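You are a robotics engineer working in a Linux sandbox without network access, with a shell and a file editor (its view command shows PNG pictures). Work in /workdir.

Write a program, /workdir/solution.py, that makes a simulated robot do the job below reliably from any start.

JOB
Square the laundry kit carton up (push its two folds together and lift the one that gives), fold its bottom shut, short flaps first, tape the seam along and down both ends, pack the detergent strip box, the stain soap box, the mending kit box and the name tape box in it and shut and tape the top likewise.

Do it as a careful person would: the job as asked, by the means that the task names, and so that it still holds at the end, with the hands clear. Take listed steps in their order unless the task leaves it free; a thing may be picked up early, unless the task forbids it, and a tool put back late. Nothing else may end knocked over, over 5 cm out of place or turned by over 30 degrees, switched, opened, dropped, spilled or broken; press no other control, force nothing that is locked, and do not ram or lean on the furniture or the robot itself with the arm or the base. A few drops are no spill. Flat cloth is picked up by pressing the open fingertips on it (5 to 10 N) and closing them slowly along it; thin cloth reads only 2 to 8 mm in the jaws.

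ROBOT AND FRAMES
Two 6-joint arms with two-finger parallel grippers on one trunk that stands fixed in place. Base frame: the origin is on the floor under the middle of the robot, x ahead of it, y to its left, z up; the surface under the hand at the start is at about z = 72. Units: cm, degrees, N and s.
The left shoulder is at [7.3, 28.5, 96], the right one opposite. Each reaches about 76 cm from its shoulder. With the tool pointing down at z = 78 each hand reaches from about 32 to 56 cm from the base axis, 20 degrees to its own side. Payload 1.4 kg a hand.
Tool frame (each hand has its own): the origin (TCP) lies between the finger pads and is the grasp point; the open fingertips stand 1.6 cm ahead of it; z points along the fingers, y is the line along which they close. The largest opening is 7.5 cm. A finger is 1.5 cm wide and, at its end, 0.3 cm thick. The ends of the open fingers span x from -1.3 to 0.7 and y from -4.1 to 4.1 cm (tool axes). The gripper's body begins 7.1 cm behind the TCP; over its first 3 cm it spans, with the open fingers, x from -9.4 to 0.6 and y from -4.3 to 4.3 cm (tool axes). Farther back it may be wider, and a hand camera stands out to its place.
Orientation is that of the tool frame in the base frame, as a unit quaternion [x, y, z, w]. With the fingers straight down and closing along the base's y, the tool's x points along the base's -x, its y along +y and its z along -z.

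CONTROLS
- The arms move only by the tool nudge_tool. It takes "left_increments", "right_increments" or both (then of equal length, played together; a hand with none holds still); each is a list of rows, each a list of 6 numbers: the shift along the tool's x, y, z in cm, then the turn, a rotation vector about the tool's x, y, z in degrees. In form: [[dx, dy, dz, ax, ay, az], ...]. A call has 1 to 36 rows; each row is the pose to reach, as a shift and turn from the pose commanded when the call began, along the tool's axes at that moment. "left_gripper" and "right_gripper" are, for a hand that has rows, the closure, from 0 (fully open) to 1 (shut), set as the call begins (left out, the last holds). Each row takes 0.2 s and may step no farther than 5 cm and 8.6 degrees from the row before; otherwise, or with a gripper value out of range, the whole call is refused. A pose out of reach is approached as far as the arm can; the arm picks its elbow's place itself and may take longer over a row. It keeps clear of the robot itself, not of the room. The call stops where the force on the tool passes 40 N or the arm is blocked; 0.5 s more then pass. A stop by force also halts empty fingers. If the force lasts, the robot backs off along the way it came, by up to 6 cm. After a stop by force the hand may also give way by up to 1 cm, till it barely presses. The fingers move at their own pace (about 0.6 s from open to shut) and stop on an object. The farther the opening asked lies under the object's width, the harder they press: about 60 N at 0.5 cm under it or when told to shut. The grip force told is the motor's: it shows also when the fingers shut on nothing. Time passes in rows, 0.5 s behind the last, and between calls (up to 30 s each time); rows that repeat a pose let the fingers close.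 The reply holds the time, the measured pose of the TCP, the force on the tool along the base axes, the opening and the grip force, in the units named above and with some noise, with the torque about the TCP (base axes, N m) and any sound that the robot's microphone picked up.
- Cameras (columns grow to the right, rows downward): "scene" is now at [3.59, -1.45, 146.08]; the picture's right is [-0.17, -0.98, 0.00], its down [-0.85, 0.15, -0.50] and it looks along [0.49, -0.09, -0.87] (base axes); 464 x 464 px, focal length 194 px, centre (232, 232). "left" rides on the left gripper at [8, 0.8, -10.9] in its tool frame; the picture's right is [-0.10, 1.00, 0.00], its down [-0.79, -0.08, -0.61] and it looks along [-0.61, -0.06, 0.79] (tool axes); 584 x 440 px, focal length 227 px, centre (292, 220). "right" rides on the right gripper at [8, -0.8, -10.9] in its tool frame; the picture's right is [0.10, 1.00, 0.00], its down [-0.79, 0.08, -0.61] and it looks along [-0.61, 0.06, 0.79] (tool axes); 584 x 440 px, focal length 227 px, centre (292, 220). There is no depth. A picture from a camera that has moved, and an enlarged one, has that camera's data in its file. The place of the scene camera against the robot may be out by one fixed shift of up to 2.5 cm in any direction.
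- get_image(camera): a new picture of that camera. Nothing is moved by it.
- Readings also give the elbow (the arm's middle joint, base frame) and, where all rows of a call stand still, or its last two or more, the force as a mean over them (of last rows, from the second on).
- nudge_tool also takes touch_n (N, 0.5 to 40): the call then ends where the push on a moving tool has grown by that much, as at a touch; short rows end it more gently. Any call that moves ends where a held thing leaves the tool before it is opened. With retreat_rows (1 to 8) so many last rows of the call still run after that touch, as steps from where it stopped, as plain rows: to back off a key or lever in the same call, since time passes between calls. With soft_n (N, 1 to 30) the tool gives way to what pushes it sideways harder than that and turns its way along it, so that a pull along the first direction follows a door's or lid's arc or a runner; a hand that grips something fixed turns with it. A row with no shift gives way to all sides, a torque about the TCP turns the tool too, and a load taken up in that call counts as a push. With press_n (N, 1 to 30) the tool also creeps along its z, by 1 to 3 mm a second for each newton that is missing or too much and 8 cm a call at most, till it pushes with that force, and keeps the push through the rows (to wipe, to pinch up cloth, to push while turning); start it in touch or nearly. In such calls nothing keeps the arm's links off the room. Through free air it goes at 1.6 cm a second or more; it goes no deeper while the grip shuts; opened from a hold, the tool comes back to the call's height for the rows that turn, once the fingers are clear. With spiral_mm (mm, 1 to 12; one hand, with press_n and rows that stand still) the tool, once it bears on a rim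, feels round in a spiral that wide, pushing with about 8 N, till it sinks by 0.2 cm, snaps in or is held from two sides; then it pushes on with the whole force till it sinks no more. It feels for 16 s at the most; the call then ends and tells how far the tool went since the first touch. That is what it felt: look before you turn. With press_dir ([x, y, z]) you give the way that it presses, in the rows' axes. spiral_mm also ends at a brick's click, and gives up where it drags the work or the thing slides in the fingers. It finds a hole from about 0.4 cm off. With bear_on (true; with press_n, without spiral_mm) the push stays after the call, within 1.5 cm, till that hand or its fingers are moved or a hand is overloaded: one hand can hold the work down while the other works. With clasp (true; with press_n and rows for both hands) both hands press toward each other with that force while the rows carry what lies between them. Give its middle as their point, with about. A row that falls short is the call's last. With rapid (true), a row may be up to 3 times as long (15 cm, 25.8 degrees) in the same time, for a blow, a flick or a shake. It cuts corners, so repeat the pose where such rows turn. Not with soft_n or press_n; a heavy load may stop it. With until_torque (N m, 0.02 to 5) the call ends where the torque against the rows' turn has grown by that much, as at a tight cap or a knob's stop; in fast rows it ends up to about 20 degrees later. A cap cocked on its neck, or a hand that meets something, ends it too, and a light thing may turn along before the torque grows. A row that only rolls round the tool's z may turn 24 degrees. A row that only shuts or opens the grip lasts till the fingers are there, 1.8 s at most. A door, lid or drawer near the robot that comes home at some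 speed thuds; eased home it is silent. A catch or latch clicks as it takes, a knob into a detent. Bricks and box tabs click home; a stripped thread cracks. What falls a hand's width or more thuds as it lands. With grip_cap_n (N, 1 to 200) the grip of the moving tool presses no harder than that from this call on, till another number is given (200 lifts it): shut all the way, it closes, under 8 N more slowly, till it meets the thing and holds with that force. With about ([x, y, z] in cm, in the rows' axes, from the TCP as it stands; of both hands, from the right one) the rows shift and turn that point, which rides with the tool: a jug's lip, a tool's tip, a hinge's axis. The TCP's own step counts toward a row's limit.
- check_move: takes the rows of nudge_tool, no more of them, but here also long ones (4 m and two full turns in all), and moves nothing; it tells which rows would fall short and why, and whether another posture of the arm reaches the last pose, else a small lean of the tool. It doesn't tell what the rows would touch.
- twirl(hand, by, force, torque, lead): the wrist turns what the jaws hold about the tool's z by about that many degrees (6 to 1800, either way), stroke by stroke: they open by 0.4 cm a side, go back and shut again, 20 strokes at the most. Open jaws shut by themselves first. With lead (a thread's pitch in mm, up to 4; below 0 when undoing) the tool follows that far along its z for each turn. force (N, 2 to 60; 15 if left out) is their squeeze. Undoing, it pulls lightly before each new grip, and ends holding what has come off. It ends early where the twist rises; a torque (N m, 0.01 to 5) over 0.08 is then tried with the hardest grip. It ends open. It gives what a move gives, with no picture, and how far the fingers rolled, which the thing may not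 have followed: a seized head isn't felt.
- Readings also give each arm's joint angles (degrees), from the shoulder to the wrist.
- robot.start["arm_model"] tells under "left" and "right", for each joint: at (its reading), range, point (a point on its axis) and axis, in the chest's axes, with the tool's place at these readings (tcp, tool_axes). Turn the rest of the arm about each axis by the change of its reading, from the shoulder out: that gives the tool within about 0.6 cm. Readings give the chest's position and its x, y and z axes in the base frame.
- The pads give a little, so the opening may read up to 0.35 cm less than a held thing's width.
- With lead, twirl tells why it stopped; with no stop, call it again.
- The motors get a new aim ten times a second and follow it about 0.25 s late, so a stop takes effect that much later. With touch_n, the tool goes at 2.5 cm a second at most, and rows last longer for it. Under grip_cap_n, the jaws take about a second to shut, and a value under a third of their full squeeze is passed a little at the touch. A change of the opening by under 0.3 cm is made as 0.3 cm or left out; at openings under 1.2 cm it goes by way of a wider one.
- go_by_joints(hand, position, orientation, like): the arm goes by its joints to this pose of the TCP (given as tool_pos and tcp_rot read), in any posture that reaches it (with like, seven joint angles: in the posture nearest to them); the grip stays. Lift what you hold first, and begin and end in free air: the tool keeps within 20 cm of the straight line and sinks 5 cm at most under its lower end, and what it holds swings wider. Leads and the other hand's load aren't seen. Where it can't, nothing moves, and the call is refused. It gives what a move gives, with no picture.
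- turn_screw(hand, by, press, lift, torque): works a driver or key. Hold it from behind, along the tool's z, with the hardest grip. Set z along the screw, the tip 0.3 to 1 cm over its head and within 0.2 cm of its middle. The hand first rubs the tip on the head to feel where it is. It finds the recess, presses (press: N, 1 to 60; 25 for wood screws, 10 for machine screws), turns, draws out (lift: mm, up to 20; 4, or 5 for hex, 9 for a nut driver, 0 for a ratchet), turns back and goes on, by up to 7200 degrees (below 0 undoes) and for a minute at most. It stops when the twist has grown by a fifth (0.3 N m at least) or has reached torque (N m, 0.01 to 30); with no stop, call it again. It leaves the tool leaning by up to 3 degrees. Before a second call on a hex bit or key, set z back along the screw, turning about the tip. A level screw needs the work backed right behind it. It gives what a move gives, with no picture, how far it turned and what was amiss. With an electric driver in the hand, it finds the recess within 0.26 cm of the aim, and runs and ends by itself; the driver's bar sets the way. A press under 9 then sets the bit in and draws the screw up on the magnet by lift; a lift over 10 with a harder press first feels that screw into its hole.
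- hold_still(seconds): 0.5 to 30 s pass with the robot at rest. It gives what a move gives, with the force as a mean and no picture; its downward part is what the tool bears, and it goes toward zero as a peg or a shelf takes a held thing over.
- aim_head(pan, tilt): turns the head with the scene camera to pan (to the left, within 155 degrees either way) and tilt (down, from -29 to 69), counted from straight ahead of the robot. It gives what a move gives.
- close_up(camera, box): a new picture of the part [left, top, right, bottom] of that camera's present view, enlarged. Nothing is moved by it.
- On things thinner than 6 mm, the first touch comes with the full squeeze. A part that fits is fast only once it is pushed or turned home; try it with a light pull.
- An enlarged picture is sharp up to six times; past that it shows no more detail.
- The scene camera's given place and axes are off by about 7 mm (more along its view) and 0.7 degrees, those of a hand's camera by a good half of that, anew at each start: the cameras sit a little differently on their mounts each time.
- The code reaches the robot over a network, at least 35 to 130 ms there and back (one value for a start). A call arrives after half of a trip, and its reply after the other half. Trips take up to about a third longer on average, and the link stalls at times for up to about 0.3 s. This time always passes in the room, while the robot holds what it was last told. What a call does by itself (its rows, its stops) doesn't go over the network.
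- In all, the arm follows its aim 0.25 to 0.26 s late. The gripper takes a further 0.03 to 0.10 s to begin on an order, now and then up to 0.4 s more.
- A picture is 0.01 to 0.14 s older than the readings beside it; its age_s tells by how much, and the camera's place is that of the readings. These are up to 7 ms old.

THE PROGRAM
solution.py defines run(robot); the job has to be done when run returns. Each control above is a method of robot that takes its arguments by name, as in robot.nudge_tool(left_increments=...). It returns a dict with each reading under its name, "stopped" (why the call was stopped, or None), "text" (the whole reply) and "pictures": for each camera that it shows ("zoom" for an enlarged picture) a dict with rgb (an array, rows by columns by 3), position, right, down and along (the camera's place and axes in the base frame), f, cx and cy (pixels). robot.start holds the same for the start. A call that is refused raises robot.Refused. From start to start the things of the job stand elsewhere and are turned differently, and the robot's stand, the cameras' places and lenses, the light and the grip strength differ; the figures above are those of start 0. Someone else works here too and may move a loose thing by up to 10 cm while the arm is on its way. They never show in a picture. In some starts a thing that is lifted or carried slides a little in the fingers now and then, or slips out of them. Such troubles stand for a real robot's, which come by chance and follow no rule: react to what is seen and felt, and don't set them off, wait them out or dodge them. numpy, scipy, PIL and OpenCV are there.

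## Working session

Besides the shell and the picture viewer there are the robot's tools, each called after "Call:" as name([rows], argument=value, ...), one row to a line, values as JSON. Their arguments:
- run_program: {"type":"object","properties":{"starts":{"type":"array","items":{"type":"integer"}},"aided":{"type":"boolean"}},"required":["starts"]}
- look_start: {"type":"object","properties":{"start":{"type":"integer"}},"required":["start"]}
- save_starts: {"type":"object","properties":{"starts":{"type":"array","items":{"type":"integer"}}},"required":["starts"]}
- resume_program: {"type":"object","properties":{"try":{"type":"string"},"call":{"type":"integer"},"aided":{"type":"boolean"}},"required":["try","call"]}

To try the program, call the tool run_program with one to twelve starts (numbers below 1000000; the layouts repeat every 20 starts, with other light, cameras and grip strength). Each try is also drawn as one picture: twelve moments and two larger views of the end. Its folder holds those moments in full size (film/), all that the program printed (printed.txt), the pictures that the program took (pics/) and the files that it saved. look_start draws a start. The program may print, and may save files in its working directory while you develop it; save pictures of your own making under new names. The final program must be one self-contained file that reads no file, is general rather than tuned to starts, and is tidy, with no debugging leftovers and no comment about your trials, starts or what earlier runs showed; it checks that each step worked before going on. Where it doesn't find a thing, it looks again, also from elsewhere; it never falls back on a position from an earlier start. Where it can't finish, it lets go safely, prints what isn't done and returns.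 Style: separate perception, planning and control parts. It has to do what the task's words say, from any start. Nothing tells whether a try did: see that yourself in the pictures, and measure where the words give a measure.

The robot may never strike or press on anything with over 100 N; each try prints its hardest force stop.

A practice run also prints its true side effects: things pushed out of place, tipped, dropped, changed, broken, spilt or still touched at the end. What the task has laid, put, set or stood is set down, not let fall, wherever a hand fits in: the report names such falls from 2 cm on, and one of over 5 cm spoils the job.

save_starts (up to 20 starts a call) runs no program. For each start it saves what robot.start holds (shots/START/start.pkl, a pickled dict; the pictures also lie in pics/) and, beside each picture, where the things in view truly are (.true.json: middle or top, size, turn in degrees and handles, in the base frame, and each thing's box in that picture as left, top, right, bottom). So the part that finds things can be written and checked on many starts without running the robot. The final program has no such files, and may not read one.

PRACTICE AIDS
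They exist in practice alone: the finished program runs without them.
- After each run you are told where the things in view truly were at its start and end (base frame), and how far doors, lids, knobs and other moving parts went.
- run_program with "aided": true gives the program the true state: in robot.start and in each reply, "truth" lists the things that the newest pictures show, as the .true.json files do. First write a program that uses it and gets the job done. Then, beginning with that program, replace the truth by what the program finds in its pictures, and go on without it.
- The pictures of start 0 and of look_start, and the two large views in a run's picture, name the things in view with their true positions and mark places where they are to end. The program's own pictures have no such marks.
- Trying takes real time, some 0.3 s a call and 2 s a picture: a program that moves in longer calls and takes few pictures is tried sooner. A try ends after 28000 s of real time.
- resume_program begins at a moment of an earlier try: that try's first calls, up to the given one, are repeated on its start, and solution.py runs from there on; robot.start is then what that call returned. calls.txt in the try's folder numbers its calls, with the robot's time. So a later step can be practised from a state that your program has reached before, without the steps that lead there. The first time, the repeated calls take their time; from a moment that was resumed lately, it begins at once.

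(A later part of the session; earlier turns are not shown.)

Call:
run_program(starts=[20,29,30,36,38,39], aided=true)

```text
start 20: the program ran to its end; ended at 232 s after 146 calls; force stops 1, the hardest at 43 N; side effects: none; picture: runs/126_start20/film.png
truly, at the start (base frame, cm): laundry kit carton middle [34.5, -21.4, 73.1], turned -137.0 degrees; detergent strip box middle [51.0, -18.0, 74.3], turned -47.0 degrees; laundry kit carton inside top [31.5, -18.1, 80.7], turned -137.0 degrees; stain soap box middle [59.0, -6.1, 74.4], turned 102.0 degrees; mending kit box middle [43.9, -6.5, 74.0], turned 53.0 degrees; name tape box middle [51.1, 6.4, 74.1], turned 61.0 degrees; laundry kit carton left bottom flap middle [31.3, -12.8, 73.7], turned to 0.0 degrees (shut 90.0, open 0.0); laundry kit carton front bottom flap middle [28.4, -14.9, 73.1], turned to 0.0 degrees (shut 90.0, open 0.0); laundry kit carton back wall middle [23.6, -31.6, 74.0], turned to 178.0 degrees (shut 90.0, open 0.0); black work board middle [29.0, -27.9, 72.4], turned -137.0 degrees; laundry kit carton back top flap middle [29.7, -38.1, 74.0], turned to 0.0 degrees (shut 90.0, open 0.0); laundry kit carton back bottom flap middle [17.5, -25.2, 74.0], turned to 0.0 degrees (shut 90.0, open 0.0); laundry kit carton left wall middle [37.1, -19.0, 73.7], turned to 2.0 degrees (shut 90.0, open 0.0); laundry kit carton front top flap middle [40.6, -27.8, 73.1], turned to 0.0 degrees (shut 90.0, open 0.0); laundry kit carton left top flap middle [42.9, -25.1, 73.7], turned to 0.0 degrees (shut 90.0, open 0.0); carton leaflet middle [55.5, -48.4, 85.3], turned -142.0 degrees
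truly, at the end (base frame, cm): laundry kit carton middle [33.4, -21.0, 73.1], turned -130.0 degrees; detergent strip box middle [51.8, -18.0, 74.3], turned -44.0 degrees; laundry kit carton inside top [30.0, -18.1, 80.7], turned -130.0 degrees; stain soap box middle [59.0, -6.1, 74.4], turned 102.0 degrees; mending kit box middle [44.0, -0.4, 74.0], turned 54.0 degrees; name tape box middle [51.1, 6.4, 74.1], turned 61.0 degrees; laundry kit carton back top flap middle [30.5, -38.2, 74.0], turned to 0.4 degrees (shut 90.0, open 0.0); laundry kit carton right top flap middle [28.0, -40.6, 73.3], turned to -0.0 degrees (shut 90.0, open 0.0); laundry kit carton back wall middle [23.7, -32.4, 74.0], turned to 178.0 degrees (shut 90.0, open 0.0); black work board middle [29.0, -27.9, 72.4], turned -137.0 degrees; laundry kit carton back bottom flap middle [16.9, -26.7, 74.0], turned to 0.0 degrees (shut 90.0, open 0.0); laundry kit carton front top flap middle [40.2, -26.7, 73.1], turned to 0.1 degrees (shut 90.0, open 0.0); laundry kit carton left top flap middle [42.2, -23.8, 73.7], turned to 0.0 degrees (shut 90.0, open 0.0); laundry kit carton left wall middle [35.7, -18.3, 73.7], turned to 2.0 degrees (shut 90.0, open 0.0); laundry kit carton left bottom flap middle [29.2, -12.8, 73.7], turned to 0.0 degrees (shut 90.0, open 0.0); laundry kit carton front bottom flap middle [26.6, -15.2, 73.1], turned to -0.0 degrees (shut 90.0, open 0.0)
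truly, parts that move: laundry kit carton left bottom flap turns from 90 (shut) to 0 (open) degrees: 0 at the start, 0 to 0 on the way, 0 at the end; laundry kit carton front bottom flap turns from 90 (shut) to 0 (open) degrees: 0 at the start, 0 to 0 on the way, -0 at the end; laundry kit carton back wall turns from 90 (shut) to 0 (open) degrees: 178 at the start, 178 to 178 on the way, 178 at the end; laundry kit carton back top flap turns from 90 (shut) to 0 (open) degrees: 0 at the start, 0 to 0.5 on the way, 0.4 at the end; laundry kit carton back bottom flap turns from 90 (shut) to 0 (open) degrees: 0 at the start, 0 to 0 on the way, 0 at the end; laundry kit carton left wall turns from 90 (shut) to 0 (open) degrees: 2 at the start, 2 to 2 on the way, 2 at the end; laundry kit carton front top flap turns from 90 (shut) to 0 (open) degrees: 0 at the start, 0 to 0.1 on the way, 0.1 at the end; laundry kit carton left top flap turns from 90 (shut) to 0 (open) degrees: 0 at the start, 0 to 0 on the way, 0 at the end
#145 229s square | 27,-27/47 2,0,0,0,0 
Stopped: the right arm has no room for its next move. Not done: square the carton up; stand it on its top flaps; fold the bottom shut; tape the bottom

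start 29: the program ran to its end; ended at 205 s after 114 calls; force stops 0; side effects: none; picture: runs/126_start29/film.png
truly, at the start (base frame, cm): detergent strip box middle [61.3, -19.2, 74.3], turned -7.0 degrees; laundry kit carton inside top [32.6, -18.3, 80.7], turned -135.0 degrees; stain soap box middle [55.6, 2.4, 74.4], turned -75.0 degrees; mending kit box middle [40.7, -3.8, 74.0], turned 131.0 degrees; name tape box middle [45.0, 4.0, 74.1], turned -138.0 degrees; laundry kit carton back wall middle [25.2, -32.1, 74.0], turned to 178.0 degrees (shut 90.0, open 0.0); black work board middle [30.5, -28.2, 72.4], turned -135.0 degrees; laundry kit carton left bottom flap middle [32.3, -13.0, 73.7], turned to 0.0 degrees (shut 90.0, open 0.0); laundry kit carton back bottom flap middle [18.9, -25.8, 74.0], turned to 0.0 degrees (shut 90.0, open 0.0); laundry kit carton back top flap middle [31.5, -38.3, 74.0], turned to 0.0 degrees (shut 90.0, open 0.0); laundry kit carton left wall middle [38.3, -19.0, 73.7], turned to 2.0 degrees (shut 90.0, open 0.0); laundry kit carton front bottom flap middle [29.5, -15.2, 73.1], turned to 0.0 degrees (shut 90.0, open 0.0); laundry kit carton front top flap middle [42.1, -27.7, 73.1], turned to 0.0 degrees (shut 90.0, open 0.0); laundry kit carton left top flap middle [44.3, -25.0, 73.7], turned to 0.0 degrees (shut 90.0, open 0.0); carton leaflet middle [50.9, -55.4, 85.3], turned -144.0 degrees; red tape gun middle [7.5, -51.8, 75.8], turned -45.0 degrees
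truly, at the end (base frame, cm): laundry kit carton middle [34.5, -21.3, 73.1], turned -127.0 degrees; detergent strip box middle [61.3, -19.2, 74.3], turned -7.0 degrees; laundry kit carton inside top [30.9, -18.6, 80.7], turned -127.0 degrees; stain soap box middle [55.6, 2.4, 74.4], turned -75.0 degrees; mending kit box middle [41.1, -1.2, 74.0], turned 119.0 degrees; name tape box middle [45.9, 4.9, 74.1], turned -144.0 degrees; laundry kit carton back top flap middle [32.4, -38.6, 74.0], turned to 0.5 degrees (shut 90.0, open 0.0); laundry kit carton back wall middle [25.4, -33.2, 74.0], turned to 178.0 degrees (shut 90.0, open 0.0); red tape gun middle [7.5, -51.8, 75.8], turned -45.0 degrees; laundry kit carton left bottom flap middle [29.9, -13.3, 73.7], turned to 0.0 degrees (shut 90.0, open 0.0); laundry kit carton back bottom flap middle [18.3, -27.8, 74.0], turned to 0.0 degrees (shut 90.0, open 0.0); laundry kit carton front bottom flap middle [27.4, -15.9, 73.1], turned to 0.0 degrees (shut 90.0, open 0.0); black work board middle [30.5, -28.2, 72.4], turned -135.0 degrees; laundry kit carton left wall middle [36.6, -18.5, 73.7], turned to 2.0 degrees (shut 90.0, open 0.0); carton leaflet middle [50.9, -55.4, 85.3], turned -144.0 degrees; laundry kit carton front top flap middle [41.5, -26.7, 73.1], turned to 0.1 degrees (shut 90.0, open 0.0)
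truly, parts that move: laundry kit carton back wall turns from 90 (shut) to 0 (open) degrees: 178 at the start, 178 to 178 on the way, 178 at the end; laundry kit carton left bottom flap turns from 90 (shut) to 0 (open) degrees: 0 at the start, 0 to 0 on the way, 0 at the end; laundry kit carton back bottom flap turns from 90 (shut) to 0 (open) degrees: 0 at the start, 0 to 0 on the way, 0 at the end; laundry kit carton back top flap turns from 90 (shut) to 0 (open) degrees: 0 at the start, 0 to 0.5 on the way, 0.5 at the end; laundry kit carton left wall turns from 90 (shut) to 0 (open) degrees: 2 at the start, 2 to 2 on the way, 2 at the end; laundry kit carton front bottom flap turns from 90 (shut) to 0 (open) degrees: 0 at the start, 0 to 0 on the way, 0 at the end; laundry kit carton front top flap turns from 90 (shut) to 0 (open) degrees: 0 at the start, 0 to 0.1 on the way, 0.1 at the end; laundry kit carton left top flap turns from 90 (shut) to 0 (open) degrees: 0 at the start, 0 to 0 on the way, 0 at the end
#113 203s square | 31,-27/53 3,0,0,0,0 
Stopped: the right arm has no room for its next move. Not done: square the carton up; stand it on its top flaps; fold the bottom shut; tape the bottom

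start 30: the program ran to its end; ended at 161 s after 80 calls; force stops 0; side effects: none; picture: runs/126_start30/film.png
truly, at the start (base frame, cm): detergent strip box middle [59.0, -16.4, 74.3], turned 22.0 degrees; laundry kit carton inside top [32.9, -17.1, 80.7], turned -134.0 degrees; stain soap box middle [67.4, -7.0, 74.4], turned 148.0 degrees; mending kit box middle [48.9, -1.2, 74.0], turned -131.0 degrees; name tape box middle [44.9, 5.5, 74.1], turned -137.0 degrees; laundry kit carton back top flap middle [32.1, -37.1, 74.0], turned to 0.0 degrees (shut 90.0, open 0.0); laundry kit carton front top flap middle [42.5, -26.3, 73.1], turned to 0.0 degrees (shut 90.0, open 0.0); laundry kit carton left top flap middle [44.7, -23.5, 73.7], turned to 0.0 degrees (shut 90.0, open 0.0); black work board middle [30.9, -27.0, 72.4], turned -134.0 degrees; laundry kit carton back wall middle [25.7, -30.9, 74.0], turned to 178.0 degrees (shut 90.0, open 0.0); laundry kit carton left wall middle [38.5, -17.6, 73.7], turned to 2.0 degrees (shut 90.0, open 0.0); laundry kit carton left bottom flap middle [32.4, -11.7, 73.7], turned to 0.0 degrees (shut 90.0, open 0.0); laundry kit carton front bottom flap middle [29.7, -14.0, 73.1], turned to 0.0 degrees (shut 90.0, open 0.0); laundry kit carton back bottom flap middle [19.3, -24.8, 74.0], turned to 0.0 degrees (shut 90.0, open 0.0); carton leaflet middle [62.2, -46.7, 85.3], turned -133.0 degrees; red tape gun middle [8.2, -50.9, 75.8], turned -44.0 degrees
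truly, at the end (base frame, cm): laundry kit carton middle [35.3, -20.1, 73.1], turned -131.0 degrees; detergent strip box middle [59.0, -16.4, 74.3], turned 22.0 degrees; laundry kit carton inside top [31.9, -17.2, 80.7], turned -131.0 degrees; stain soap box middle [67.4, -7.0, 74.4], turned 148.0 degrees; mending kit box middle [48.9, -1.2, 74.0], turned -131.0 degrees; name tape box middle [44.9, 5.5, 74.1], turned -137.0 degrees; laundry kit carton back top flap middle [32.2, -37.2, 74.0], turned to 0.5 degrees (shut 90.0, open 0.0); laundry kit carton back wall middle [25.5, -31.4, 74.0], turned to 178.0 degrees (shut 90.0, open 0.0); red tape gun middle [8.2, -50.9, 75.8], turned -44.0 degrees; laundry kit carton left bottom flap middle [31.2, -11.9, 73.7], turned to 0.0 degrees (shut 90.0, open 0.0); laundry kit carton back bottom flap middle [18.8, -25.6, 74.0], turned to 0.0 degrees (shut 90.0, open 0.0); black work board middle [30.9, -27.0, 72.4], turned -134.0 degrees; laundry kit carton front bottom flap middle [28.6, -14.3, 73.1], turned to 0.0 degrees (shut 90.0, open 0.0); laundry kit carton left wall middle [37.6, -17.4, 73.7], turned to 2.0 degrees (shut 90.0, open 0.0); laundry kit carton front top flap middle [42.0, -25.9, 73.1], turned to 0.1 degrees (shut 90.0, open 0.0); laundry kit carton left top flap middle [44.0, -23.0, 73.7], turned to 0.0 degrees (shut 90.0, open 0.0)
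truly, parts that move: laundry kit carton back top flap turns from 90 (shut) to 0 (open) degrees: 0 at the start, 0 to 0.5 on the way, 0.5 at the end; laundry kit carton front top flap turns from 90 (shut) to 0 (open) degrees: 0 at the start, 0 to 0.1 on the way, 0.1 at the end; laundry kit carton left top flap turns from 90 (shut) to 0 (open) degrees: 0 at the start, 0 to 0 on the way, 0 at the end; laundry kit carton back wall turns from 90 (shut) to 0 (open) degrees: 178 at the start, 178 to 178 on the way, 178 at the end; laundry kit carton left wall turns from 90 (shut) to 0 (open) degrees: 2 at the start, 2 to 2 on the way, 2 at the end; laundry kit carton left bottom flap turns from 90 (shut) to 0 (open) degrees: 0 at the start, 0 to 0 on the way, 0 at the end; laundry kit carton front bottom flap turns from 90 (shut) to 0 (open) degrees: 0 at the start, 0 to 0 on the way, 0 at the end; laundry kit carton back bottom flap turns from 90 (shut) to 0 (open) degrees: 0 at the start, 0 to 0 on the way, 0 at the end
#79 158s square | 31,-26/48 3,0,0,0,0 
Stopped: the right arm has no room for its next move. Not done: square the carton up; stand it on its top flaps; fold the bottom shut; tape the bottom

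start 36: the program ran to its end; ended at 1820 s after 965 calls; force stops 0; side effects: none; picture: runs/126_start36/film.png
truly, at the start (base frame, cm): laundry kit carton middle [38.6, -5.7, 73.1], turned -73.0 degrees; detergent strip box middle [50.6, 13.1, 74.3], turned -179.0 degrees; laundry kit carton inside top [34.3, -6.9, 80.7], turned -73.0 degrees; stain soap box middle [44.6, 23.1, 74.4], turned 128.0 degrees; mending kit box middle [30.4, 25.0, 74.0], turned 115.0 degrees; name tape box middle [29.9, 12.9, 74.1], turned -91.0 degrees; laundry kit carton left bottom flap middle [29.5, -4.7, 73.7], turned to 0.0 degrees (shut 90.0, open 0.0); laundry kit carton front bottom flap middle [30.1, -8.2, 73.1], turned to 0.0 degrees (shut 90.0, open 0.0); laundry kit carton left wall middle [37.6, -2.3, 73.7], turned to 2.0 degrees (shut 90.0, open 0.0); black work board middle [36.7, -17.0, 72.4], turned -88.0 degrees; laundry kit carton back bottom flap middle [34.4, -22.6, 74.0], turned to 0.0 degrees (shut 90.0, open 0.0); laundry kit carton left top flap middle [45.7, 0.2, 73.7], turned to 0.0 degrees (shut 90.0, open 0.0); laundry kit carton back wall middle [42.9, -20.0, 74.0], turned to 178.0 degrees (shut 90.0, open 0.0); laundry kit carton front top flap middle [47.1, -3.1, 73.1], turned to 0.0 degrees (shut 90.0, open 0.0); laundry kit carton right bottom flap middle [35.8, -25.8, 73.3], turned to -0.0 degrees (shut 90.0, open 0.0); laundry kit carton back top flap middle [51.4, -17.5, 74.0], turned to 0.0 degrees (shut 90.0, open 0.0)
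truly, at the end (base frame, cm): laundry kit carton middle [42.1, -3.1, 78.1], turned -51.0 degrees; laundry kit carton left top flap middle [31.8, -2.3, 82.2], turned to 99.9 degrees (shut 90.0, open 0.0); laundry kit carton front top flap middle [39.1, -5.5, 83.2], turned to 90.3 degrees (shut 90.0, open 0.0); laundry kit carton back top flap middle [33.5, -10.8, 83.2], turned to 90.3 degrees (shut 90.0, open 0.0); laundry kit carton left wall middle [29.3, 0.6, 78.1], turned to 87.4 degrees (shut 90.0, open 0.0); laundry kit carton right top flap middle [40.8, -14.0, 82.8], turned to 90.0 degrees (shut 90.0, open 0.0); laundry kit carton back wall middle [30.5, -13.2, 78.1], turned to 92.6 degrees (shut 90.0, open 0.0); laundry kit carton right wall middle [43.3, -16.9, 78.1], turned to 87.4 degrees (shut 90.0, open 0.0); red tape gun middle [42.6, -45.4, 75.8], turned 94.0 degrees; black work board middle [36.8, -17.1, 72.4], turned -88.0 degrees; carton leaflet middle [72.0, -16.6, 85.3], turned -88.0 degrees
truly, parts that move: laundry kit carton left bottom flap turns from 90 (shut) to 0 (open) degrees: 0 at the start, 0 to 165.2 on the way, 97 at the end; laundry kit carton front bottom flap turns from 90 (shut) to 0 (open) degrees: 0 at the start, -37.8 to 90.6 on the way, 90 at the end; laundry kit carton left wall turns from 90 (shut) to 0 (open) degrees: 2 at the start, 2 to 134.8 on the way, 87.4 at the end; laundry kit carton back bottom flap turns from 90 (shut) to 0 (open) degrees: 0 at the start, -37 to 90.6 on the way, 90 at the end; laundry kit carton left top flap turns from 90 (shut) to 0 (open) degrees: 0 at the start, -62.8 to 164.9 on the way, 99.9 at the end; laundry kit carton back wall turns from 90 (shut) to 0 (open) degrees: 178 at the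 start, 45.2 to 178 on the way, 92.6 at the end; laundry kit carton front top flap turns from 90 (shut) to 0 (open) degrees: 0 at the start, -38.1 to 90.3 on the way, 90.3 at the end; laundry kit carton right bottom flap turns from 90 (shut) to 0 (open) degrees: -0 at the start, -0 to 163.5 on the way, 89.7 at the end
#962 1815s tape_e 36,-8,78/-50 Bt=90 Ft=90 | 37,-8/-51 90,90,90,90,90 rip snap thud
Stopped: it went wrong too often. Not done: tape the top; put the tape gun back.

start 38: the program ran to its end; ended at 455 s after 225 calls; force stops 0; side effects: none; picture: runs/126_start38/film.png
truly, at the start (base frame, cm): laundry kit carton middle [39.0, 2.3, 73.1], turned -91.0 degrees; detergent strip box middle [47.8, 25.2, 74.3], turned 122.0 degrees; laundry kit carton inside top [34.5, 2.4, 80.7], turned -91.0 degrees; stain soap box middle [35.4, 25.0, 74.4], turned 117.0 degrees; mending kit box middle [35.3, 35.9, 74.0], turned 173.0 degrees; name tape box middle [27.8, 27.0, 74.1], turned -94.0 degrees; laundry kit carton front bottom flap middle [30.1, 2.4, 73.1], turned to 0.0 degrees (shut 90.0, open 0.0); laundry kit carton back bottom flap middle [29.9, -12.6, 74.0], turned to 0.0 degrees (shut 90.0, open 0.0); laundry kit carton left bottom flap middle [30.5, 5.9, 73.7], turned to 0.0 degrees (shut 90.0, open 0.0); laundry kit carton left wall middle [39.0, 5.8, 73.7], turned to 2.0 degrees (shut 90.0, open 0.0); laundry kit carton back wall middle [38.7, -12.7, 74.0], turned to 178.0 degrees (shut 90.0, open 0.0); black work board middle [39.8, -6.2, 72.4], turned -91.0 degrees; laundry kit carton front top flap middle [47.8, 2.2, 73.1], turned to 0.0 degrees (shut 90.0, open 0.0); laundry kit carton left top flap middle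 [47.5, 5.7, 73.7], turned to 0.0 degrees (shut 90.0, open 0.0); laundry kit carton back top flap middle [47.6, -12.8, 74.0], turned to 0.0 degrees (shut 90.0, open 0.0); red tape gun middle [39.7, -39.2, 75.8], turned -1.0 degrees
truly, at the end (base frame, cm): laundry kit carton middle [40.0, -2.7, 85.5], turned 140.0 degrees; detergent strip box middle [47.8, 25.2, 74.3], turned 122.0 degrees; laundry kit carton inside top [35.1, -8.6, 90.0], turned 140.0 degrees; stain soap box middle [35.4, 25.0, 74.4], turned 117.0 degrees; mending kit box middle [35.3, 35.9, 74.0], turned 173.0 degrees; name tape box middle [27.8, 27.0, 74.1], turned -94.0 degrees; laundry kit carton right bottom flap middle [29.6, -3.9, 89.7], turned to 98.4 degrees (shut 90.0, open 0.0); laundry kit carton right wall middle [26.7, -1.5, 85.5], turned to 91.4 degrees (shut 90.0, open 0.0); red tape gun middle [69.4, -33.1, 76.9], turned 169.0 degrees; laundry kit carton front bottom flap middle [38.1, -5.1, 92.9], turned to 53.5 degrees (shut 90.0, open 0.0); laundry kit carton back bottom flap middle [32.4, -12.4, 92.9], turned to 53.5 degrees (shut 90.0, open 0.0); laundry kit carton left wall middle [43.8, -15.9, 85.5], turned to 91.4 degrees (shut 90.0, open 0.0); laundry kit carton right top flap middle [26.7, -1.5, 77.1], turned to 0.0 degrees (shut 90.0, open 0.0); laundry kit carton left bottom flap middle [40.8, -13.6, 89.7], turned to 98.6 degrees (shut 90.0, open 0.0); laundry kit carton left top flap middle [43.8, -15.9, 77.1], turned to -0.0 degrees (shut 90.0, open 0.0); laundry kit carton front top flap middle [40.0, -2.7, 76.7], turned to 0.0 degrees (shut 90.0, open 0.0)
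truly, parts that move: laundry kit carton front bottom flap turns from 90 (shut) to 0 (open) degrees: 0 at the start, -37.4 to 90.6 on the way, 53.5 at the end; laundry kit carton back bottom flap turns from 90 (shut) to 0 (open) degrees: 0 at the start, -36 to 90.6 on the way, 53.5 at the end; laundry kit carton left bottom flap turns from 90 (shut) to 0 (open) degrees: 0 at the start, 0 to 161.9 on the way, 98.6 at the end; laundry kit carton left wall turns from 90 (shut) to 0 (open) degrees: 2 at the start, 2 to 134.5 on the way, 91.4 at the end; laundry kit carton back wall turns from 90 (shut) to 0 (open) degrees: 178 at the start, 45.5 to 178 on the way, 88.6 at the end; laundry kit carton front top flap turns from 90 (shut) to 0 (open) degrees: 0 at the start, -0.5 to 1.3 on the way, 0 at the end; laundry kit carton left top flap turns from 90 (shut) to 0 (open) degrees: 0 at the start, 0 to 0 on the way, -0 at the end; laundry kit carton back top flap turns from 90 (shut) to 0 (open) degrees: 0 at the start, -0.1 to 1.9 on the way, 1.2 at the end
#224 453s tape_e 35,-9,86/-40 | 36,-9/-40 90,90,90,90,90 thud
Stopped: the tape gun is out of reach. Not done: tape the bottom; turn the carton over; pack the four boxes; fold the top shut; tape the top; put the

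start 39: the program ran to its end; ended at 1499 s after 804 calls; force stops 1, the hardest at 50 N; side effects: none; picture: runs/126_start39/film.png
truly, at the start (base frame, cm): laundry kit carton middle [34.8, 6.2, 73.1], turned -92.0 degrees; detergent strip box middle [55.0, 28.0, 74.2], turned -47.0 degrees; laundry kit carton inside top [30.3, 6.4, 80.7], turned -92.0 degrees; stain soap box middle [40.4, 27.3, 74.4], turned 95.0 degrees; mending kit box middle [31.7, 28.9, 74.0], turned -89.0 degrees; name tape box middle [24.3, 31.2, 74.1], turned -95.0 degrees; laundry kit carton back bottom flap middle [25.3, -8.4, 74.0], turned to 0.0 degrees (shut 90.0, open 0.0); laundry kit carton front bottom flap middle [25.9, 6.6, 73.1], turned to 0.0 degrees (shut 90.0, open 0.0); laundry kit carton left bottom flap middle [26.5, 10.1, 73.7], turned to 0.0 degrees (shut 90.0, open 0.0); laundry kit carton back wall middle [34.2, -8.8, 74.0], turned to 178.0 degrees (shut 90.0, open 0.0); black work board middle [35.4, -2.3, 72.4], turned -92.0 degrees; laundry kit carton left wall middle [34.9, 9.7, 73.7], turned to 2.0 degrees (shut 90.0, open 0.0); laundry kit carton back top flap middle [43.0, -9.2, 74.0], turned to 0.0 degrees (shut 90.0, open 0.0); laundry kit carton front top flap middle [43.7, 5.8, 73.1], turned to 0.0 degrees (shut 90.0, open 0.0); laundry kit carton left top flap middle [43.4, 9.4, 73.7], turned to 0.0 degrees (shut 90.0, open 0.0); red tape gun middle [34.4, -35.3, 75.8], turned -2.0 degrees
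truly, at the end (base frame, cm): laundry kit carton middle [38.0, 5.5, 78.1], turned -29.0 degrees; detergent strip box middle [39.8, 0.0, 75.0], turned -29.0 degrees; laundry kit carton inside top [34.4, -1.2, 73.7], turned -29.0 degrees; stain soap box middle [34.4, -5.4, 75.0], turned -24.0 degrees; mending kit box middle [38.2, 0.6, 77.4], turned -28.0 degrees; name tape box middle [33.9, -4.2, 77.6], turned -27.0 degrees; laundry kit carton back top flap middle [30.7, -9.3, 86.8], turned to -18.3 degrees (shut 90.0, open 0.0); laundry kit carton front top flap middle [38.7, 6.7, 86.8], turned to -20.2 degrees (shut 90.0, open 0.0); laundry kit carton left top flap middle [28.0, 2.4, 84.3], turned to 67.3 degrees (shut 90.0, open 0.0); laundry kit carton back wall middle [31.3, -8.3, 78.1], turned to 92.6 degrees (shut 90.0, open 0.0); laundry kit carton right top flap middle [41.7, -5.4, 85.1], turned to 52.6 degrees (shut 90.0, open 0.0); laundry kit carton left wall middle [24.8, 4.0, 78.1], turned to 87.4 degrees (shut 90.0, open 0.0); laundry kit carton back bottom flap middle [33.1, -4.9, 73.1], turned to 90.1 degrees (shut 90.0, open 0.0); laundry kit carton right wall middle [44.5, -6.7, 78.1], turned to 87.4 degrees (shut 90.0, open 0.0); laundry kit carton front bottom flap middle [36.2, 2.2, 73.1], turned to 90.1 degrees (shut 90.0, open 0.0); red tape gun middle [35.6, -35.3, 75.8], turned 38.0 degrees
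truly, parts that move: laundry kit carton back bottom flap turns from 90 (shut) to 0 (open) degrees: 0 at the start, -39.5 to 90.6 on the way, 90.1 at the end; laundry kit carton front bottom flap turns from 90 (shut) to 0 (open) degrees: 0 at the start, -35.5 to 90.6 on the way, 90.1 at the end; laundry kit carton left bottom flap turns from 90 (shut) to 0 (open) degrees: 0 at the start, 0 to 165.6 on the way, 97.7 at the end; laundry kit carton back wall turns from 90 (shut) to 0 (open) degrees: 178 at the start, 45.3 to 178 on the way, 92.6 at the end; laundry kit carton left wall turns from 90 (shut) to 0 (open) degrees: 2 at the start, 2 to 134.7 on the way, 87.4 at the end; laundry kit carton back top flap turns from 90 (shut) to 0 (open) degrees: 0 at the start, -37.3 to 19 on the way, -18.3 at the end; laundry kit carton front top flap turns from 90 (shut) to 0 (open) degrees: 0 at the start, -40.4 to 2.5 on the way, -20.2 at the end; laundry kit carton left top flap turns from 90 (shut) to 0 (open) degrees: 0 at the start, -56.1 to 115.2 on the way, 67.3 at the end
#803 1495s <lambd 35,-1,78/-28 Lt=67 Rt=53 | 36,-2/-29 90,52,-19,62,-19 
Stopped: the flaps do not fold shut. Not done: fold the top shut; tape the top; put the tape gun back.
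```

```bash
cd /workdir; for s in 20 29 30; do echo == $s; cat runs/126_start$s/log.txt | cut -c1-170 | head -30; done
```

```text
== 20
#25 60s begin | 28,-27/41 2,0,0,0,0 
  pull deter right 3.1 [20. 14. 20.] 6.4 0.2
  drag [0. 0. 0.] [-0. -0.  2.]
[-0. -0. -1.] [-2. -1.  1.]
  pull deter right 3.3 [20. 14. 20.] 6.1 0.2
  drag [0. 0. 0.] [-1. -0.  3.]
[1. 0. 0.] [-2. -0.  0.]
  pull deter right 3.3 [20. 14. 20.] 6.1 0.2
  drag [-1.  0. -1.] [-1. -0.  4.]
[-0.  0.  0.] [-4. -1.  0.]
  pull mendi right 2.2 [-20.  31.  20.] 7.0 1.8
  drag [ 0. -0.  0.] [-0. -1.  0.]
#67 R p=48.1,-3.5,74.7 c=48.1,-3.5,74.7 F=-2,-2,1 Lw=2  STOP ow 6: the arm would meet the other arm; short by 1.0 cm and 0. q=[32. 51. 82. 26. 90.  1.]
[ 0. -0. -0.] [-2. -2.  1.]
  pull mendi left 2.7 [ 40. -45.  20.] 7.2 1.6
  drag [-2.  1.  1.] [ 0. -0.  1.]
[ 2. -2. -1.] [ 0. -0.  0.]
  pull mendi right 2.2 [40. 38. 20.] 2.0 1.9
  drag [-1. -1.  0.] [-1. -0.  2.]
[-0.  0. -0.] [-0. -1. -0.]
  fit mendin 0.52 2 1
  fit mendin 0.31 2 0
#95 160s clear_ | 28,-27/41 2,0,0,0,0 
  pair 0.0 ((7, -62.15200126129516, 0, 30), (-18, 15.964822184846986, 8, 30))
  bring [2. 0. 0.] 20 -4.4 3.0
  confirm carton 0.72 0.72 [0. 0.] 3
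  drag [-1.  1.  1.] [-0. -1.  0.]
#104 L p=38.6,-17.8,75.0 c=38.6,-17.8,75.0 F=-1,1,0 R p=25.2,-39.8,73.6 c=25.2,-39.8,73.6 F=-2,-1,13 Lw=2  STOP in row 8 (right hand): the force on the tool passed its li
[-1.  1.  0.] [-2. -1. 13.]
  pair 0.1 ((7, -62.193288605456885, 0, 30), (-18, 16.21107956606393, 8, 30))
== 29
  fit tape g 0.51 11 (0, 0, 1)
#24 55s begin | 31,-27/45 2,0,0,0,0 
  pull mendi right 3.6 [-40.  37.  20.] 6.2 2.2
  drag [-0. -1.  1.] [-1. -0.  2.]
[ 0.  0. -0.] [-2. -1.  1.]
  pull mendi left 0.9 [  0. -43.  20.] 6.1 0.2
  confirm mending kit box 0.73 0.75 [0.5 6.5] 2
  drag [ 0. -1.  3.] [1. 0. 0.]
[ 2. -1. -0.] [-0. -0. -0.]
  pull mendi left 1.3 [  0. -42.  20.] 5.0 0.3
  drag [-1.  1.  3.] [1. 0. 1.]
[ 1.  1. -0.] [1. 0. 1.]
#60 110s clear_ | 31,-27/45 2,0,0,0,0 
  bring [2. 0. 0.] 20 -99.0 3.9
  drag [1. 0. 1.] [ 0. -0.  1.]
[ 2. -1.  1.] [-1.  1.  0.]
  bring [2. 0. 0.] 19 -2.9 3.9
  drag [0. 0. 1.] [ 0. -1.  1.]
[ 2. -2.  1.] [-1.  1.  1.]
  bring [2. 0. 0.] 19 -2.9 3.9
  drag [-0.  1.  1.] [2. 0. 1.]
[ 3. -1.  2.] [-1. -0.  1.]
  plan raise_fold right -2.1 (-12, 15)
#113 203s square | 31,-27/53 3,0,0,0,0 
Stopped: the right arm has no room for its next move. Not done: square the carton up; stand it on its top flaps; fold the bottom shut; tape the bottom; turn the carton ov
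== 30
#25 56s begin | 31,-26/45 2,0,0,0,0 
  bring [2. 0. 0.] 20 -3.4 3.5
  drag [-0.  1.  0.] [ 0.  0. -0.]
[ 2. -1.  1.] [-2.  0.  1.]
  bring [2. 0. 0.] 19 -2.9 3.5
  drag [-0.  1.  1.] [ 1. -1.  2.]
[ 2. -1.  0.] [-1.  0.  1.]
  bring [2. 0. 0.] 18 -2.9 3.5
  drag [-1.  1.  2.] [ 1. -1.  3.]
[ 3. -1.  2.] [-1.  0.  0.]
  plan raise_fold right -2.0 (-25, 15)
#79 158s square | 31,-26/48 3,0,0,0,0 
Stopped: the right arm has no room for its next move. Not done: square the carton up; stand it on its top flaps; fold the bottom shut; tape the bottom; turn the carton ov
```

```bash
cd /workdir; echo == 38; grep -v "edge\|pinch" runs/126_start38/log.txt | cut -c1-170 | tail -25; echo == 39;  grep -v "edge\|pinch" runs/126_start39/log.txt | cut -c1-170 | tail -40
```

```text
== 38
  fit stain  0.51 3 2
#23 46s begin 39,-6,74/87 | 40,-5/89 2,0,0,0,0 
#56 124s square 38,-5,81/84 Lw=91 | 39,-5/85 91,0,0,0,0 
  stand right 1.2 [-0. 50. -1. 37.] [-80.  36.  -9.] 1.7
#74 161s stand 35,-7,86/11 Bb=-10 | 35,-8/12 90,0,0,0,0 
#154 327s <lambd 34,-9,86/-11 Bb=53 Fb=53 Lb=99 Rb=98 | 35,-9/-11 90,90,51,90,52 
  tape 36 -9 -42 4.0 [ 43. -33.  47.]
  gun (0, 0, 1) [ 44. -38.  -0.] 3.5 0 [ 43. -33.  47.] [0 0 1]
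  width 2.19 [-1.  2.  5.]
  hold [-0. -0.  9.]
[ 0. -1. 18.]
  width 2.19 [-1. -1.  2.]
the tape gun has slipped out of the fingers; trying again
  fit tape g 0.34 2 (0.375, -0.927, 0)
  fit tape g 0.22 2 (0, 0, 1)
  fit tape g 0.18 2 (0, 0, -1)
  fit tape g 0.19 2 (0.115, 0.993, 0)
  fit tape g 0.25 3 (0, 0, 1)
  fit tape g 0.28 3 (0, 0, -1)
  fit tape g 0.32 3 (0.115, 0.993, 0)
  gun (0.375, -0.927, 0) [ 66. -33. 169.] -99.0 0 [ 46. -36. 329.] [ 0.25 -0.62  0.74]
  topple right -4.3 (-1, 0, 45) {1: np.float64(19.10850293488187), -1: np.float64(18.0)}
#224 453s tape_e 35,-9,86/-40 | 36,-9/-40 90,90,90,90,90 thud
Stopped: the tape gun is out of reach. Not done: tape the bottom; turn the carton over; pack the four boxes; fold the top shut; tape the top; put the tape gun back.
== 39
  fit carton 0.48 3 
  fit carton 0.53 3 
  confirm carton 0.68 0.84 [0.7 8.3] 3
  tip {-370: np.float64(1.3), -190: np.float64(2.2)}
  fit carton 0.5 3 
  fit carton 0.55 3 
  tip {-184: np.float64(2.5)}
#461 953s <lambd 37,-7,78/85 Bt=7 | 38,-7/83 90,0,0,0,0 
  fill left 36 -2 -22
  pair 0.7 ((-60, 50, -30, 0.3), (60, 50, -30, 0.3))
  pair -99.0 ((0, 38, 0, 0.6), (60, 38, 30, 0.6))
#479 988s shift_ 35,-3,78/-26 | 36,-3/-28 90,0,0,0,0 
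#509 1028s open_w 34,-2,78/-27 Bt=-18 Ft=-20 Lb=98 Lt=-31 Rt=-32 | 35,-2/-29 90,-30,-21,-30,-19 
  pack deter 0.0 (0, -1.3, 30, 7)
  stow [-1.3 18.  13.   3.8] depth 0.9
  inside 7.9 0.0 0.0 0.0
#531 1068s pack 35,-1,78/-28 | 35,-2/-29 90,-30,-21,-30,-19 
  fit stain  0.42 2 2
  fit stain  0.45 2 1
  fit stain  0.35 2 0
  fit stain  0.52 4 1
  fit stain  0.31 4 0
  pack stain 1.4 (180, 0, 12, 0)
  stow [ 0.  12.  18.   2.2] depth 0.1
  inside 7.1 2.2 0.0 0.0
#554 1118s pack 35,-2,78/-28 Rb=90 | 35,-2/-29 90,-30,-21,-30,-19 
  pack mendi 2.2 (180, -1.3, 12, 7)
the mending kit box has slipped out of the fingers; trying again
  pack mendi 3.3 (180, 0, 12, 0)
  stow [ 0. 12. 13.  3.] depth 0.2
  inside 1.5 2.3 6.9 0.0
#596 1188s pack 35,-1,78/-28 | 35,-2/-29 90,-30,-21,-30,-19 thud
  pack name  3.9 (180, -2.6, 0, 0)
  stow [-2.6  0.  18.   1.4] depth -0.3
  inside 1.5 0.3 6.7 2.1
#618 1230s pack 35,-1,78/-28 | 35,-2/-29 90,-30,-21,-30,-19 
  confirm carton 0.75 0.77 [0.4 2. ] 3
  confirm carton 0.75 0.77 [0.9 2. ] 3
#803 1495s <lambd 35,-1,78/-28 Lt=67 Rt=53 | 36,-2/-29 90,52,-19,62,-19 
Stopped: the flaps do not fold shut. Not done: fold the top shut; tape the top; put the tape gun back.
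```

```bash
cd /workdir; echo == 36; grep -v "pinch" runs/126_start36/log.txt | cut -c1-150 | tail -75; cat lib/i_flaps.py
```

```text
== 36
#557 1082s pack 35,-9,78/-28 Rb=91 | 36,-8/-27 90,-31,-21,-34,-21 
  pack stain 2.5 (0, 0, 12, 0)
  confirm stain soap box 0.68 0.69 [0.2 0. ] 3
  stow [ 0.  12.  18.   2.2] depth 0.3
  inside 7.1 2.1 0.0 0.0
#579 1118s pack 35,-9,78/-28 | 36,-8/-27 90,-31,-21,-34,-21 
  pack mendi 2.4 (0, 1.3, 24, 0)
  confirm mending kit box 0.73 0.75 [0.2 0. ] 3
  stow [ 1.3 24.  13.   3. ] depth 0.2
  inside 2.1 2.2 7.1 0.0
#601 1155s pack 35,-9,78/-28 | 36,-8/-27 90,-31,-21,-34,-21 
  pack name  2.2 (0, -2.6, 18, 7)
  confirm name tape box 0.74 0.8 [0.8 0. ] 3
  stow [-2.6 12.   8.   3.8] depth 0.4
  inside 1.6 0.6 6.7 3.2
#623 1194s pack 35,-9,78/-28 | 36,-8/-27 90,-31,-21,-34,-21 
#686 1326s <lambd 36,-8,78/-24 Bt=53 Ft=53 Lt=100 Rt=89 | 36,-7/-24 90,90,50,90,52 
  tape 37 -8 -50 4.0 [ 41. -40.  34.]
  pair 0.2 ((-60, 28, -30, 0.6), (-90, 28, -30, 0.3))
  hold [0. 1. 9.]
[ 1. -1. 16.]
  confirm tape gun 0.74 0.74 [0.1 1. ] 3
  width 2.17 [0. 1. 1.]
the tape gun has slipped out of the fingers; trying again
  fit tape g 0.2 2 (0.375, -0.927, 0)
  fit tape g 0.46 2 (0, 0, -1)
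  fit tape g 0.45 2 (0.375, -0.927, 0)
  fit tape g 0.52 2 (0.115, 0.993, 0)
  gun (0, 0, 1) [ 36. -34.  88.] 2.9 0 [ 41. -40.  34.] [0 0 1]
  width 2.17 [ 2. -0.  0.]
  hold [-0.  1. 11.]
[-1.  0. 16.]
  confirm tape gun 0.73 0.73 [0.5 1. ] 3
  width 2.17 [-1. -1.  2.]
  edge -1.8 [12.01 -1.12] ['rip']
  edge -1.2 [12.04 -0.7 ] ['rip']
  edge -0.7 [11.99 -0.06] ['rip']
  edge -0.1 [11.6   0.48] ['rip']
  edge 0.4 [11.38  0.89] ['rip']
  edge 1.0 [10.28  1.28] ['rip']
  lid [3.21 0.93] ['rip', 'rip, rip, rip, rip']
the tape gun has slipped out of the fingers; trying again
  fit tape g 0.27 2 (0.375, -0.927, 0)
  fit tape g 0.45 2 (0.375, -0.927, 0)
  fit tape g 0.42 2 (0.115, 0.993, 0)
  gun (0, 0, 1) [ 44. -42.  94.] 1.0 0 [ 41. -40.  34.] [0 0 1]
  width 2.17 [1. 0. 2.]
  hold [-9. 12. 27.]
[-9. 12. 25.]
  confirm tape gun 0.74 0.74 [0.5 1. ] 3
  width 2.17 [ 1.  0. -0.]
the tape gun has slipped out of the fingers; trying again
  fit tape g 0.29 2 (0.375, -0.927, 0)
  fit tape g 0.37 2 (0, 0, -1)
  fit tape g 0.45 2 (0.115, 0.993, 0)
  fit tape g 0.49 4 (0, 0, -1)
  fit tape g 0.3 4 (0.115, 0.993, 0)
  fit tape g 0.42 4 (0, 0, -1)
  fit tape g 0.52 4 (0.375, -0.927, 0)
  fit tape g 0.43 4 (0.115, 0.993, 0)
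  gun (0, 0, 1) [ 44. -28. 155.] 0.8 0 [ 41. -40.  62.] [0 0 1]
  confirm tape gun 0.38 0.43 [11.6 25. ] 3
  width 3.38 [-12.  11.  25.]
the tape gun was not gripped; trying again
  gun (0, 0, 1) [ 45. -28. 165.] 0.5 12 [ 35. -41.  62.] [0 0 1]
  width 2.2 [-4.  1. 27.]
  gun (0, 0, 1) [ 35. -40.  64.] 2.9 12 [ 41. -40.  34.] [0 0 1]
  width 2.17 [-1. -0.  1.]
  hold [-1. -0.  8.]
[ 0. -0. 18.]
  confirm tape gun 0.64 0.64 [0.5 1. ] 3
  width 2.17 [-0.  1.  1.]
the tape gun has slipped out of the fingers; trying again
#962 1815s tape_e 36,-8,78/-50 Bt=90 Ft=90 | 37,-8/-51 90,90,90,90,90 rip snap thud
Stopped: it went wrong too often. Not done: tape the top; put the tape gun back.


class Folding(Turning):
    """Folding the upper flaps of the standing carton shut, each hand from its own side of the seam."""
    # A fingertip's ways: how far out from the middle and how high over the rim, the tool's lean and the push in N.
    FLARE = ((8.3, 10.0, 36), (8.6, 5.8, 36), (12.0, 5.6, 35), (14.2, 4.8, 33), (15.5, 3.7, 31), (12.5, 6.0, 34), (12.0, 11.0, 36))
    SPLAY = ((7.3, 5.7, 42), (9.0, 5.2, 42), (10.2, 4.6, 42), (6.5, 6.0, 42), (6.5, 11.0, 42))
    SHORT = ((11.2, 5.7, 35), (9.7, 5.2, 33), (8.2, 4.3, 31), (7.0, 2.9, 28), (6.3, 1.2, 26),
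             (6.6, -2.0, 22, -1), (7.3, -3.4, 18, -2), (8.3, -4.1, 15, -3), (9.0, -4.5, 13, -4), (9.5, -4.7, 12, -5))
    LONG = ((13.2, 11.0, 34), (12.5, 6.3, 28), (8.8, 6.0, 26), (7.4, 5.5, 28), (6.0, 4.9, 32), (4.6, 4.2, 38), (3.4, 2.8, 44), (2.9, 0.6, 46))

    def seam(self, carton=None):
        """A frame in the middle of the carton's rim, x along the seam and away from the robot."""
        carton = carton or self.carton
        return level(carton['x'], carton['y'], wrapped(carton['yaw'] + 20, 180) - 20, BOARD_Z + carton.rim)

    def plan_flaps(self, options, steps, at, touch=(), sides=('left', 'right')):
        """For each hand, what gives its poses for some steps; `at(arm, *choice, *step)` is a hand's pose."""
        arms = [self.arms[side] for side in sides]
        tasks = [(options, lambda *c, arm=arm: [at(arm, *c, *step[:3]) for step in steps]) for arm in arms]
        if len(arms) == 2:
            choices = self.plan_both(*tasks, but=[self.carton], touch=touch)
        else:
            choices = [self.plan(*sides, *tasks[0], -2.0, but=[self.carton], avoid=[Cluster(self.other(*sides).balls())])]
        return [lambda *steps, arm=arm, c=c: [at(arm, *c, *step) for step in steps] for arm, c in zip(arms, choices)]

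    def plan_shorts(self, steps):
        S, (T, half) = self.seam(), self.carton.changed(**{'long+': -12, 'long-': -12}).parts()
        squaring = np.clip(0.17 * (90 - self.carton['spread']), -2.5, 2.5)

        def at(arm, yaw, tilt, out, height, lean, push=0.0, down=0.0):
            R, (out, height) = rot(Y, tilt * arm.way) @ tool_down(-arm.way * yaw, lean), (np.resize(v, 2)[int(arm.way < 0)] for v in (out, height))
            tip = [-arm.way * out, arm.way * np.interp(height, (-3.5, 1, 4.5, 5.7), (2.8, 0, squaring, squaring - 0.8)), height - 0.4]
            return arm.kin.straining(S @ tip_at(R, tip), push * arm.way * S[:3, 0] - down * Z)

        return self.plan_flaps(variants((85, 72, 98, 60), (0, 7, -7, 14)), steps, at, [Block(T[i], half[i]) for i in (5, 7)])

    def over_long(self, arm, yaw, along, out, height, lean, push=0.0, down=0.0):
        S = self.seam()
        T = S @ tip_at(tool_down(-arm.way * yaw, lean), [along, arm.way * out, height])
        return arm.kin.straining(T, -push * arm.way * S[:3, 1] - down * Z)

    def plan_longs(self, middle):
        return self.plan_flaps(variants((80, 65, 95, 50), middle * np.array([1, 0.5, 0])), self.LONG, self.over_long)

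    def plan_splay(self, steps):
        """Pulling the long walls apart along a diagonal takes the shear out of a limp tube."""
        spread = self.carton['spread']
        skew = self.carton.limp * (np.clip(0.9 + 0.33 * (spread - 90), 0.2, 3.4) + 7.5 * cos(spread))
        return self.plan_flaps(variants((80, 65, 95, 50)), steps, lambda arm, yaw, *step: self.over_long(arm, yaw, -arm.way * skew, *step))

    def approach(self, left, right, steps):
        """Bring both fingertips over the carton and down to where they begin their push."""
        self.go_both(*left(steps[0]), *right(steps[0]), 0.0)
        self.confirm(self.carton)
        self.move(*left(steps[1]), *right(steps[1]), speed=8)

    def flare(self, plan, steps, seconds):
        """Bend two opposite flaps outward."""
        left, right = plan(steps)
        self.approach(left, right, steps)
        self.march(left(*steps[2:5]), right(*steps[2:5]))
        self.wait(seconds)
        self.move(left(*steps[5:]), right(*steps[5:]), speed=8)

    def flare_longs(self):
        """Take the long flaps out of the short ones' way."""
        leaning = np.clip(max(self.carton['long+'], self.carton['long-']), 0, 40)
        out, height = min(4.4, HALF[1] - FLAP * sin(leaning) - 1.2), FLAP * cos(leaning) - 1.7
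        self.flare(self.plan_splay, ((out, 10.5, 42), (out, height, 42)) + self.SPLAY, 3)
        self.carton = self.carton.changed(**{'long+': -12, 'long-': -12})

    def open_wide(self):
        """Flare all four flaps, to let a hand in between them."""
        self.flare_longs()
        self.flare(self.plan_shorts, self.FLARE, 5)
        self.find_flaps(-28, -12)

    def give_way(self):
        """Take both fingertips off flaps that do not fold."""
        away = unit((self.left.tip - self.right.tip) * (1, 1, 0))
        self.move(*([shifted(arm.pose, arm.way * out * away + up * Z) for out, up in ((0.5, 0), (3, 1.5), (3, 9))] for arm in self.arms.values()), speed=8)
        return False

    def ends(self):
        """The short flaps by the hand that folds them."""
        return dict(zip(self.arms, ('short-', 'short+')[::1 if self.seam()[:3, 0] @ self.carton.foot[:3, 0] > 0 else -1]))

    def fold_shorts(self, packed):
        """Fold the short flaps far past the level, so that they stay there; False if they jam.

        In the packed carton the far one goes only as far as the goods."""
        flared = np.radians([max(0.0, -self.carton[name]) for name in self.ends().values()])
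        out = 13.5 + FLAP * np.sin(flared)
        start = (out + 0.4, 10.0, 36), (out, FLAP * np.cos(flared) - 1.85, 36)
        left, right = self.plan_shorts(start + self.SHORT)
        self.approach(left, right, start)
        self.servo(*left(start[1]), *right(start[1]), tries=1)
        if not self.march(left(*self.SHORT[:5]), right(*self.SHORT[:5])):
            return self.give_way()
        if packed:
            self.move(right=right(*self.SHORT[5:7]), speed=2, touch_n=4)
        if not self.move(left(*self.SHORT[5:]), None if packed else right(*self.SHORT[5:]), speed=3, hold=2, touch_n=24):
            self.wait(20)
        leaving = (7.4, -3.0, 19), (7.0, 0, 25), (7.0, 4, 30), (7.0, 11, 40)
        ways = [way(leaving[int(arm.tip[2] - self.seam()[2, 3] > -2.7)], *leaving[1:]) for arm, way in ((self.left, left), (self.right, right))]
        self.move(*ways, speed=7)
        return True

    def fold_over(self, side, ways):
        """Fold the long flaps in turn, one hand pressing its short flap and the carton down till a long flap lies over it."""
        arm, first = self.arms[side], self.other(side)
        S, (T, half) = self.seam(), self.carton.parts()
        folding = first.kin.balls(first.kin.solve(np.array(ways[first.side](*self.LONG))))

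        def over(yaw, lean, out, height):
            return S @ tip_at(tool_down(-arm.way * yaw, lean), [-arm.way * out, 3.0 * arm.way, height])

        hold = self.plan(side, variants((85, 72, 98, 60), (32, 26, 38), (7.3, 6.3)), lambda *c: [over(*c, height) for height in (11, -1)], -2.0,
                         but=[self.carton], touch=[Block(T[i], half[i]) for i in (5, 7)], avoid=[Cluster(folding.reshape(-1, 4))])
        self.go_both(**{side: over(*hold, 11), first.side: ways[first.side](self.LONG[0])[0]}, opening=0.0)
        self.confirm(self.carton)
        self.move(**{side: over(*hold, 3)}, speed=8)
        self.servo(**{side: over(*hold, -0.5)}, tries=1, speed=4)
        self.move(**{side: shifted(arm.aim, -3.2 * Z)}, speed=2, touch_n=5)
        self.move(**{side: arm.kin.straining(arm.aim, -9 * Z)}, speed=2)
        self.move(**{first.side: ways[first.side](self.LONG[1])}, speed=8)
        folded = self.march(**{first.side: ways[first.side](*self.LONG[2:7])})
        if folded:
            self.move(**{first.side: ways[first.side](self.LONG[7], (2.9, 0.5, 46, 0, 6))}, speed=3)
        self.move(**{side: [over(*hold, 4), over(*hold, 11)] + ways[side](*self.LONG[:2]) * folded}, speed=8)
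        return folded and self.march(**{side: ways[side](*self.LONG[2:7])})

    def fold_longs(self, holder):
        """Fold the long flaps and press their creases; False if they are held up by the short ones."""
        left, right = self.plan_longs(-2.0 * self.arms[holder].way if holder else 0.0)
        if holder:
            folded = self.fold_over(holder, dict(left=left, right=right))
        else:
            self.approach(left, right, self.LONG)
            folded = self.march(left(*self.LONG[2:7]), right(*self.LONG[2:7]))
        if not folded:
            return self.give_way()
        self.move(left(self.LONG[7]), right(self.LONG[7]), speed=4)
        self.move(left((2.9, 0.4, 46, 0, 10)), right((2.9, 0.4, 46, 0, 10)), speed=2)
        self.wait(20)
        leaving = (3.3, 2.6, 44), (5, 6, 44), (9, 12, 40)
        self.move(left(*leaving), right(*leaving), speed=8)
        return True

    def find_flaps(self, short, long, span=4.0, turn=10.0):
        """Find the carton, whose upper flaps are expected at about these angles, and the angles that they have."""
        expected = self.carton.changed(spread=90, **dict(zip(Carton.UPPER, (short, long) * 2)))
        views = self.watch(expected)
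        carton = search(expected, views, span, turn, 1.0)[0]
        for _ in range(2):
            for part, name in ((5, 'long+'), (7, 'long-')):
                carton = scan(carton, name, np.arange(-45, 92, 5), views, part, self.board)
            for part, name in ((4, 'short+'), (6, 'short-')) if min(carton['long+'], carton['long-']) < 35 else ():
                carton, shut = scan(carton, name, np.arange(105, -75, -5), views, part, self.board), carton.changed(**{name: 90})
                if carton[name] > 80 or (short > 80 and quality(shut, views, 0.35, parts=[part]) > 0.8):
                    carton = shut
            free = [name for name in Carton.UPPER if name[0] == 'l' or carton[name] < 70] + ['spread'] * int(carton.stance == 'stilts' and long < 20)
            carton, rating = fitted(carton, views, 1.5, 5, self.loose([self.carton]), **dict.fromkeys(free, 6))
        self.carton = carton
        if rating < 0.5:
            self.find_carton(carton, **dict.fromkeys(free, 6))

    def fold_shut(self, packed):
        """Fold the short flaps and then the long ones."""
        place = self.work_place()
        if packed:
            self.find_flaps(-28, -15)
        for attempt in range(5):
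            off = wrapped(self.carton['yaw'] + 19, 180)
            if self.shift_to(*place, self.carton['yaw'] - off + np.clip(off, -8, 6), (5 + 2 * packed, 12)) and (packed or attempt):
                self.find_flaps(self.carton['short+'], self.carton['long+'])
            for again in range(3):
                if self.carton['spread'] > 94 or max(self.carton['long+'], self.carton['long-']) > -4 or (attempt and not again):
                    self.flare_longs()
                    self.find_flaps(self.carton['short+'], -18)
            self.find_flaps(90 if self.fold_shorts(packed) else 0, -12)
            raised = [side for side, name in self.ends().items() if self.carton[name] <= 80] or ['right'] * packed
            if len(raised) < 2 and min(self.carton['short+'], self.carton['short-']) > 50:
                self.find_flaps(90, 52 if self.fold_longs(*raised or [None]) else 0)
                if min(self.carton['long+'], self.carton['long-']) > 35:
                    return
        raise Failed('the flaps do not fold shut')
```

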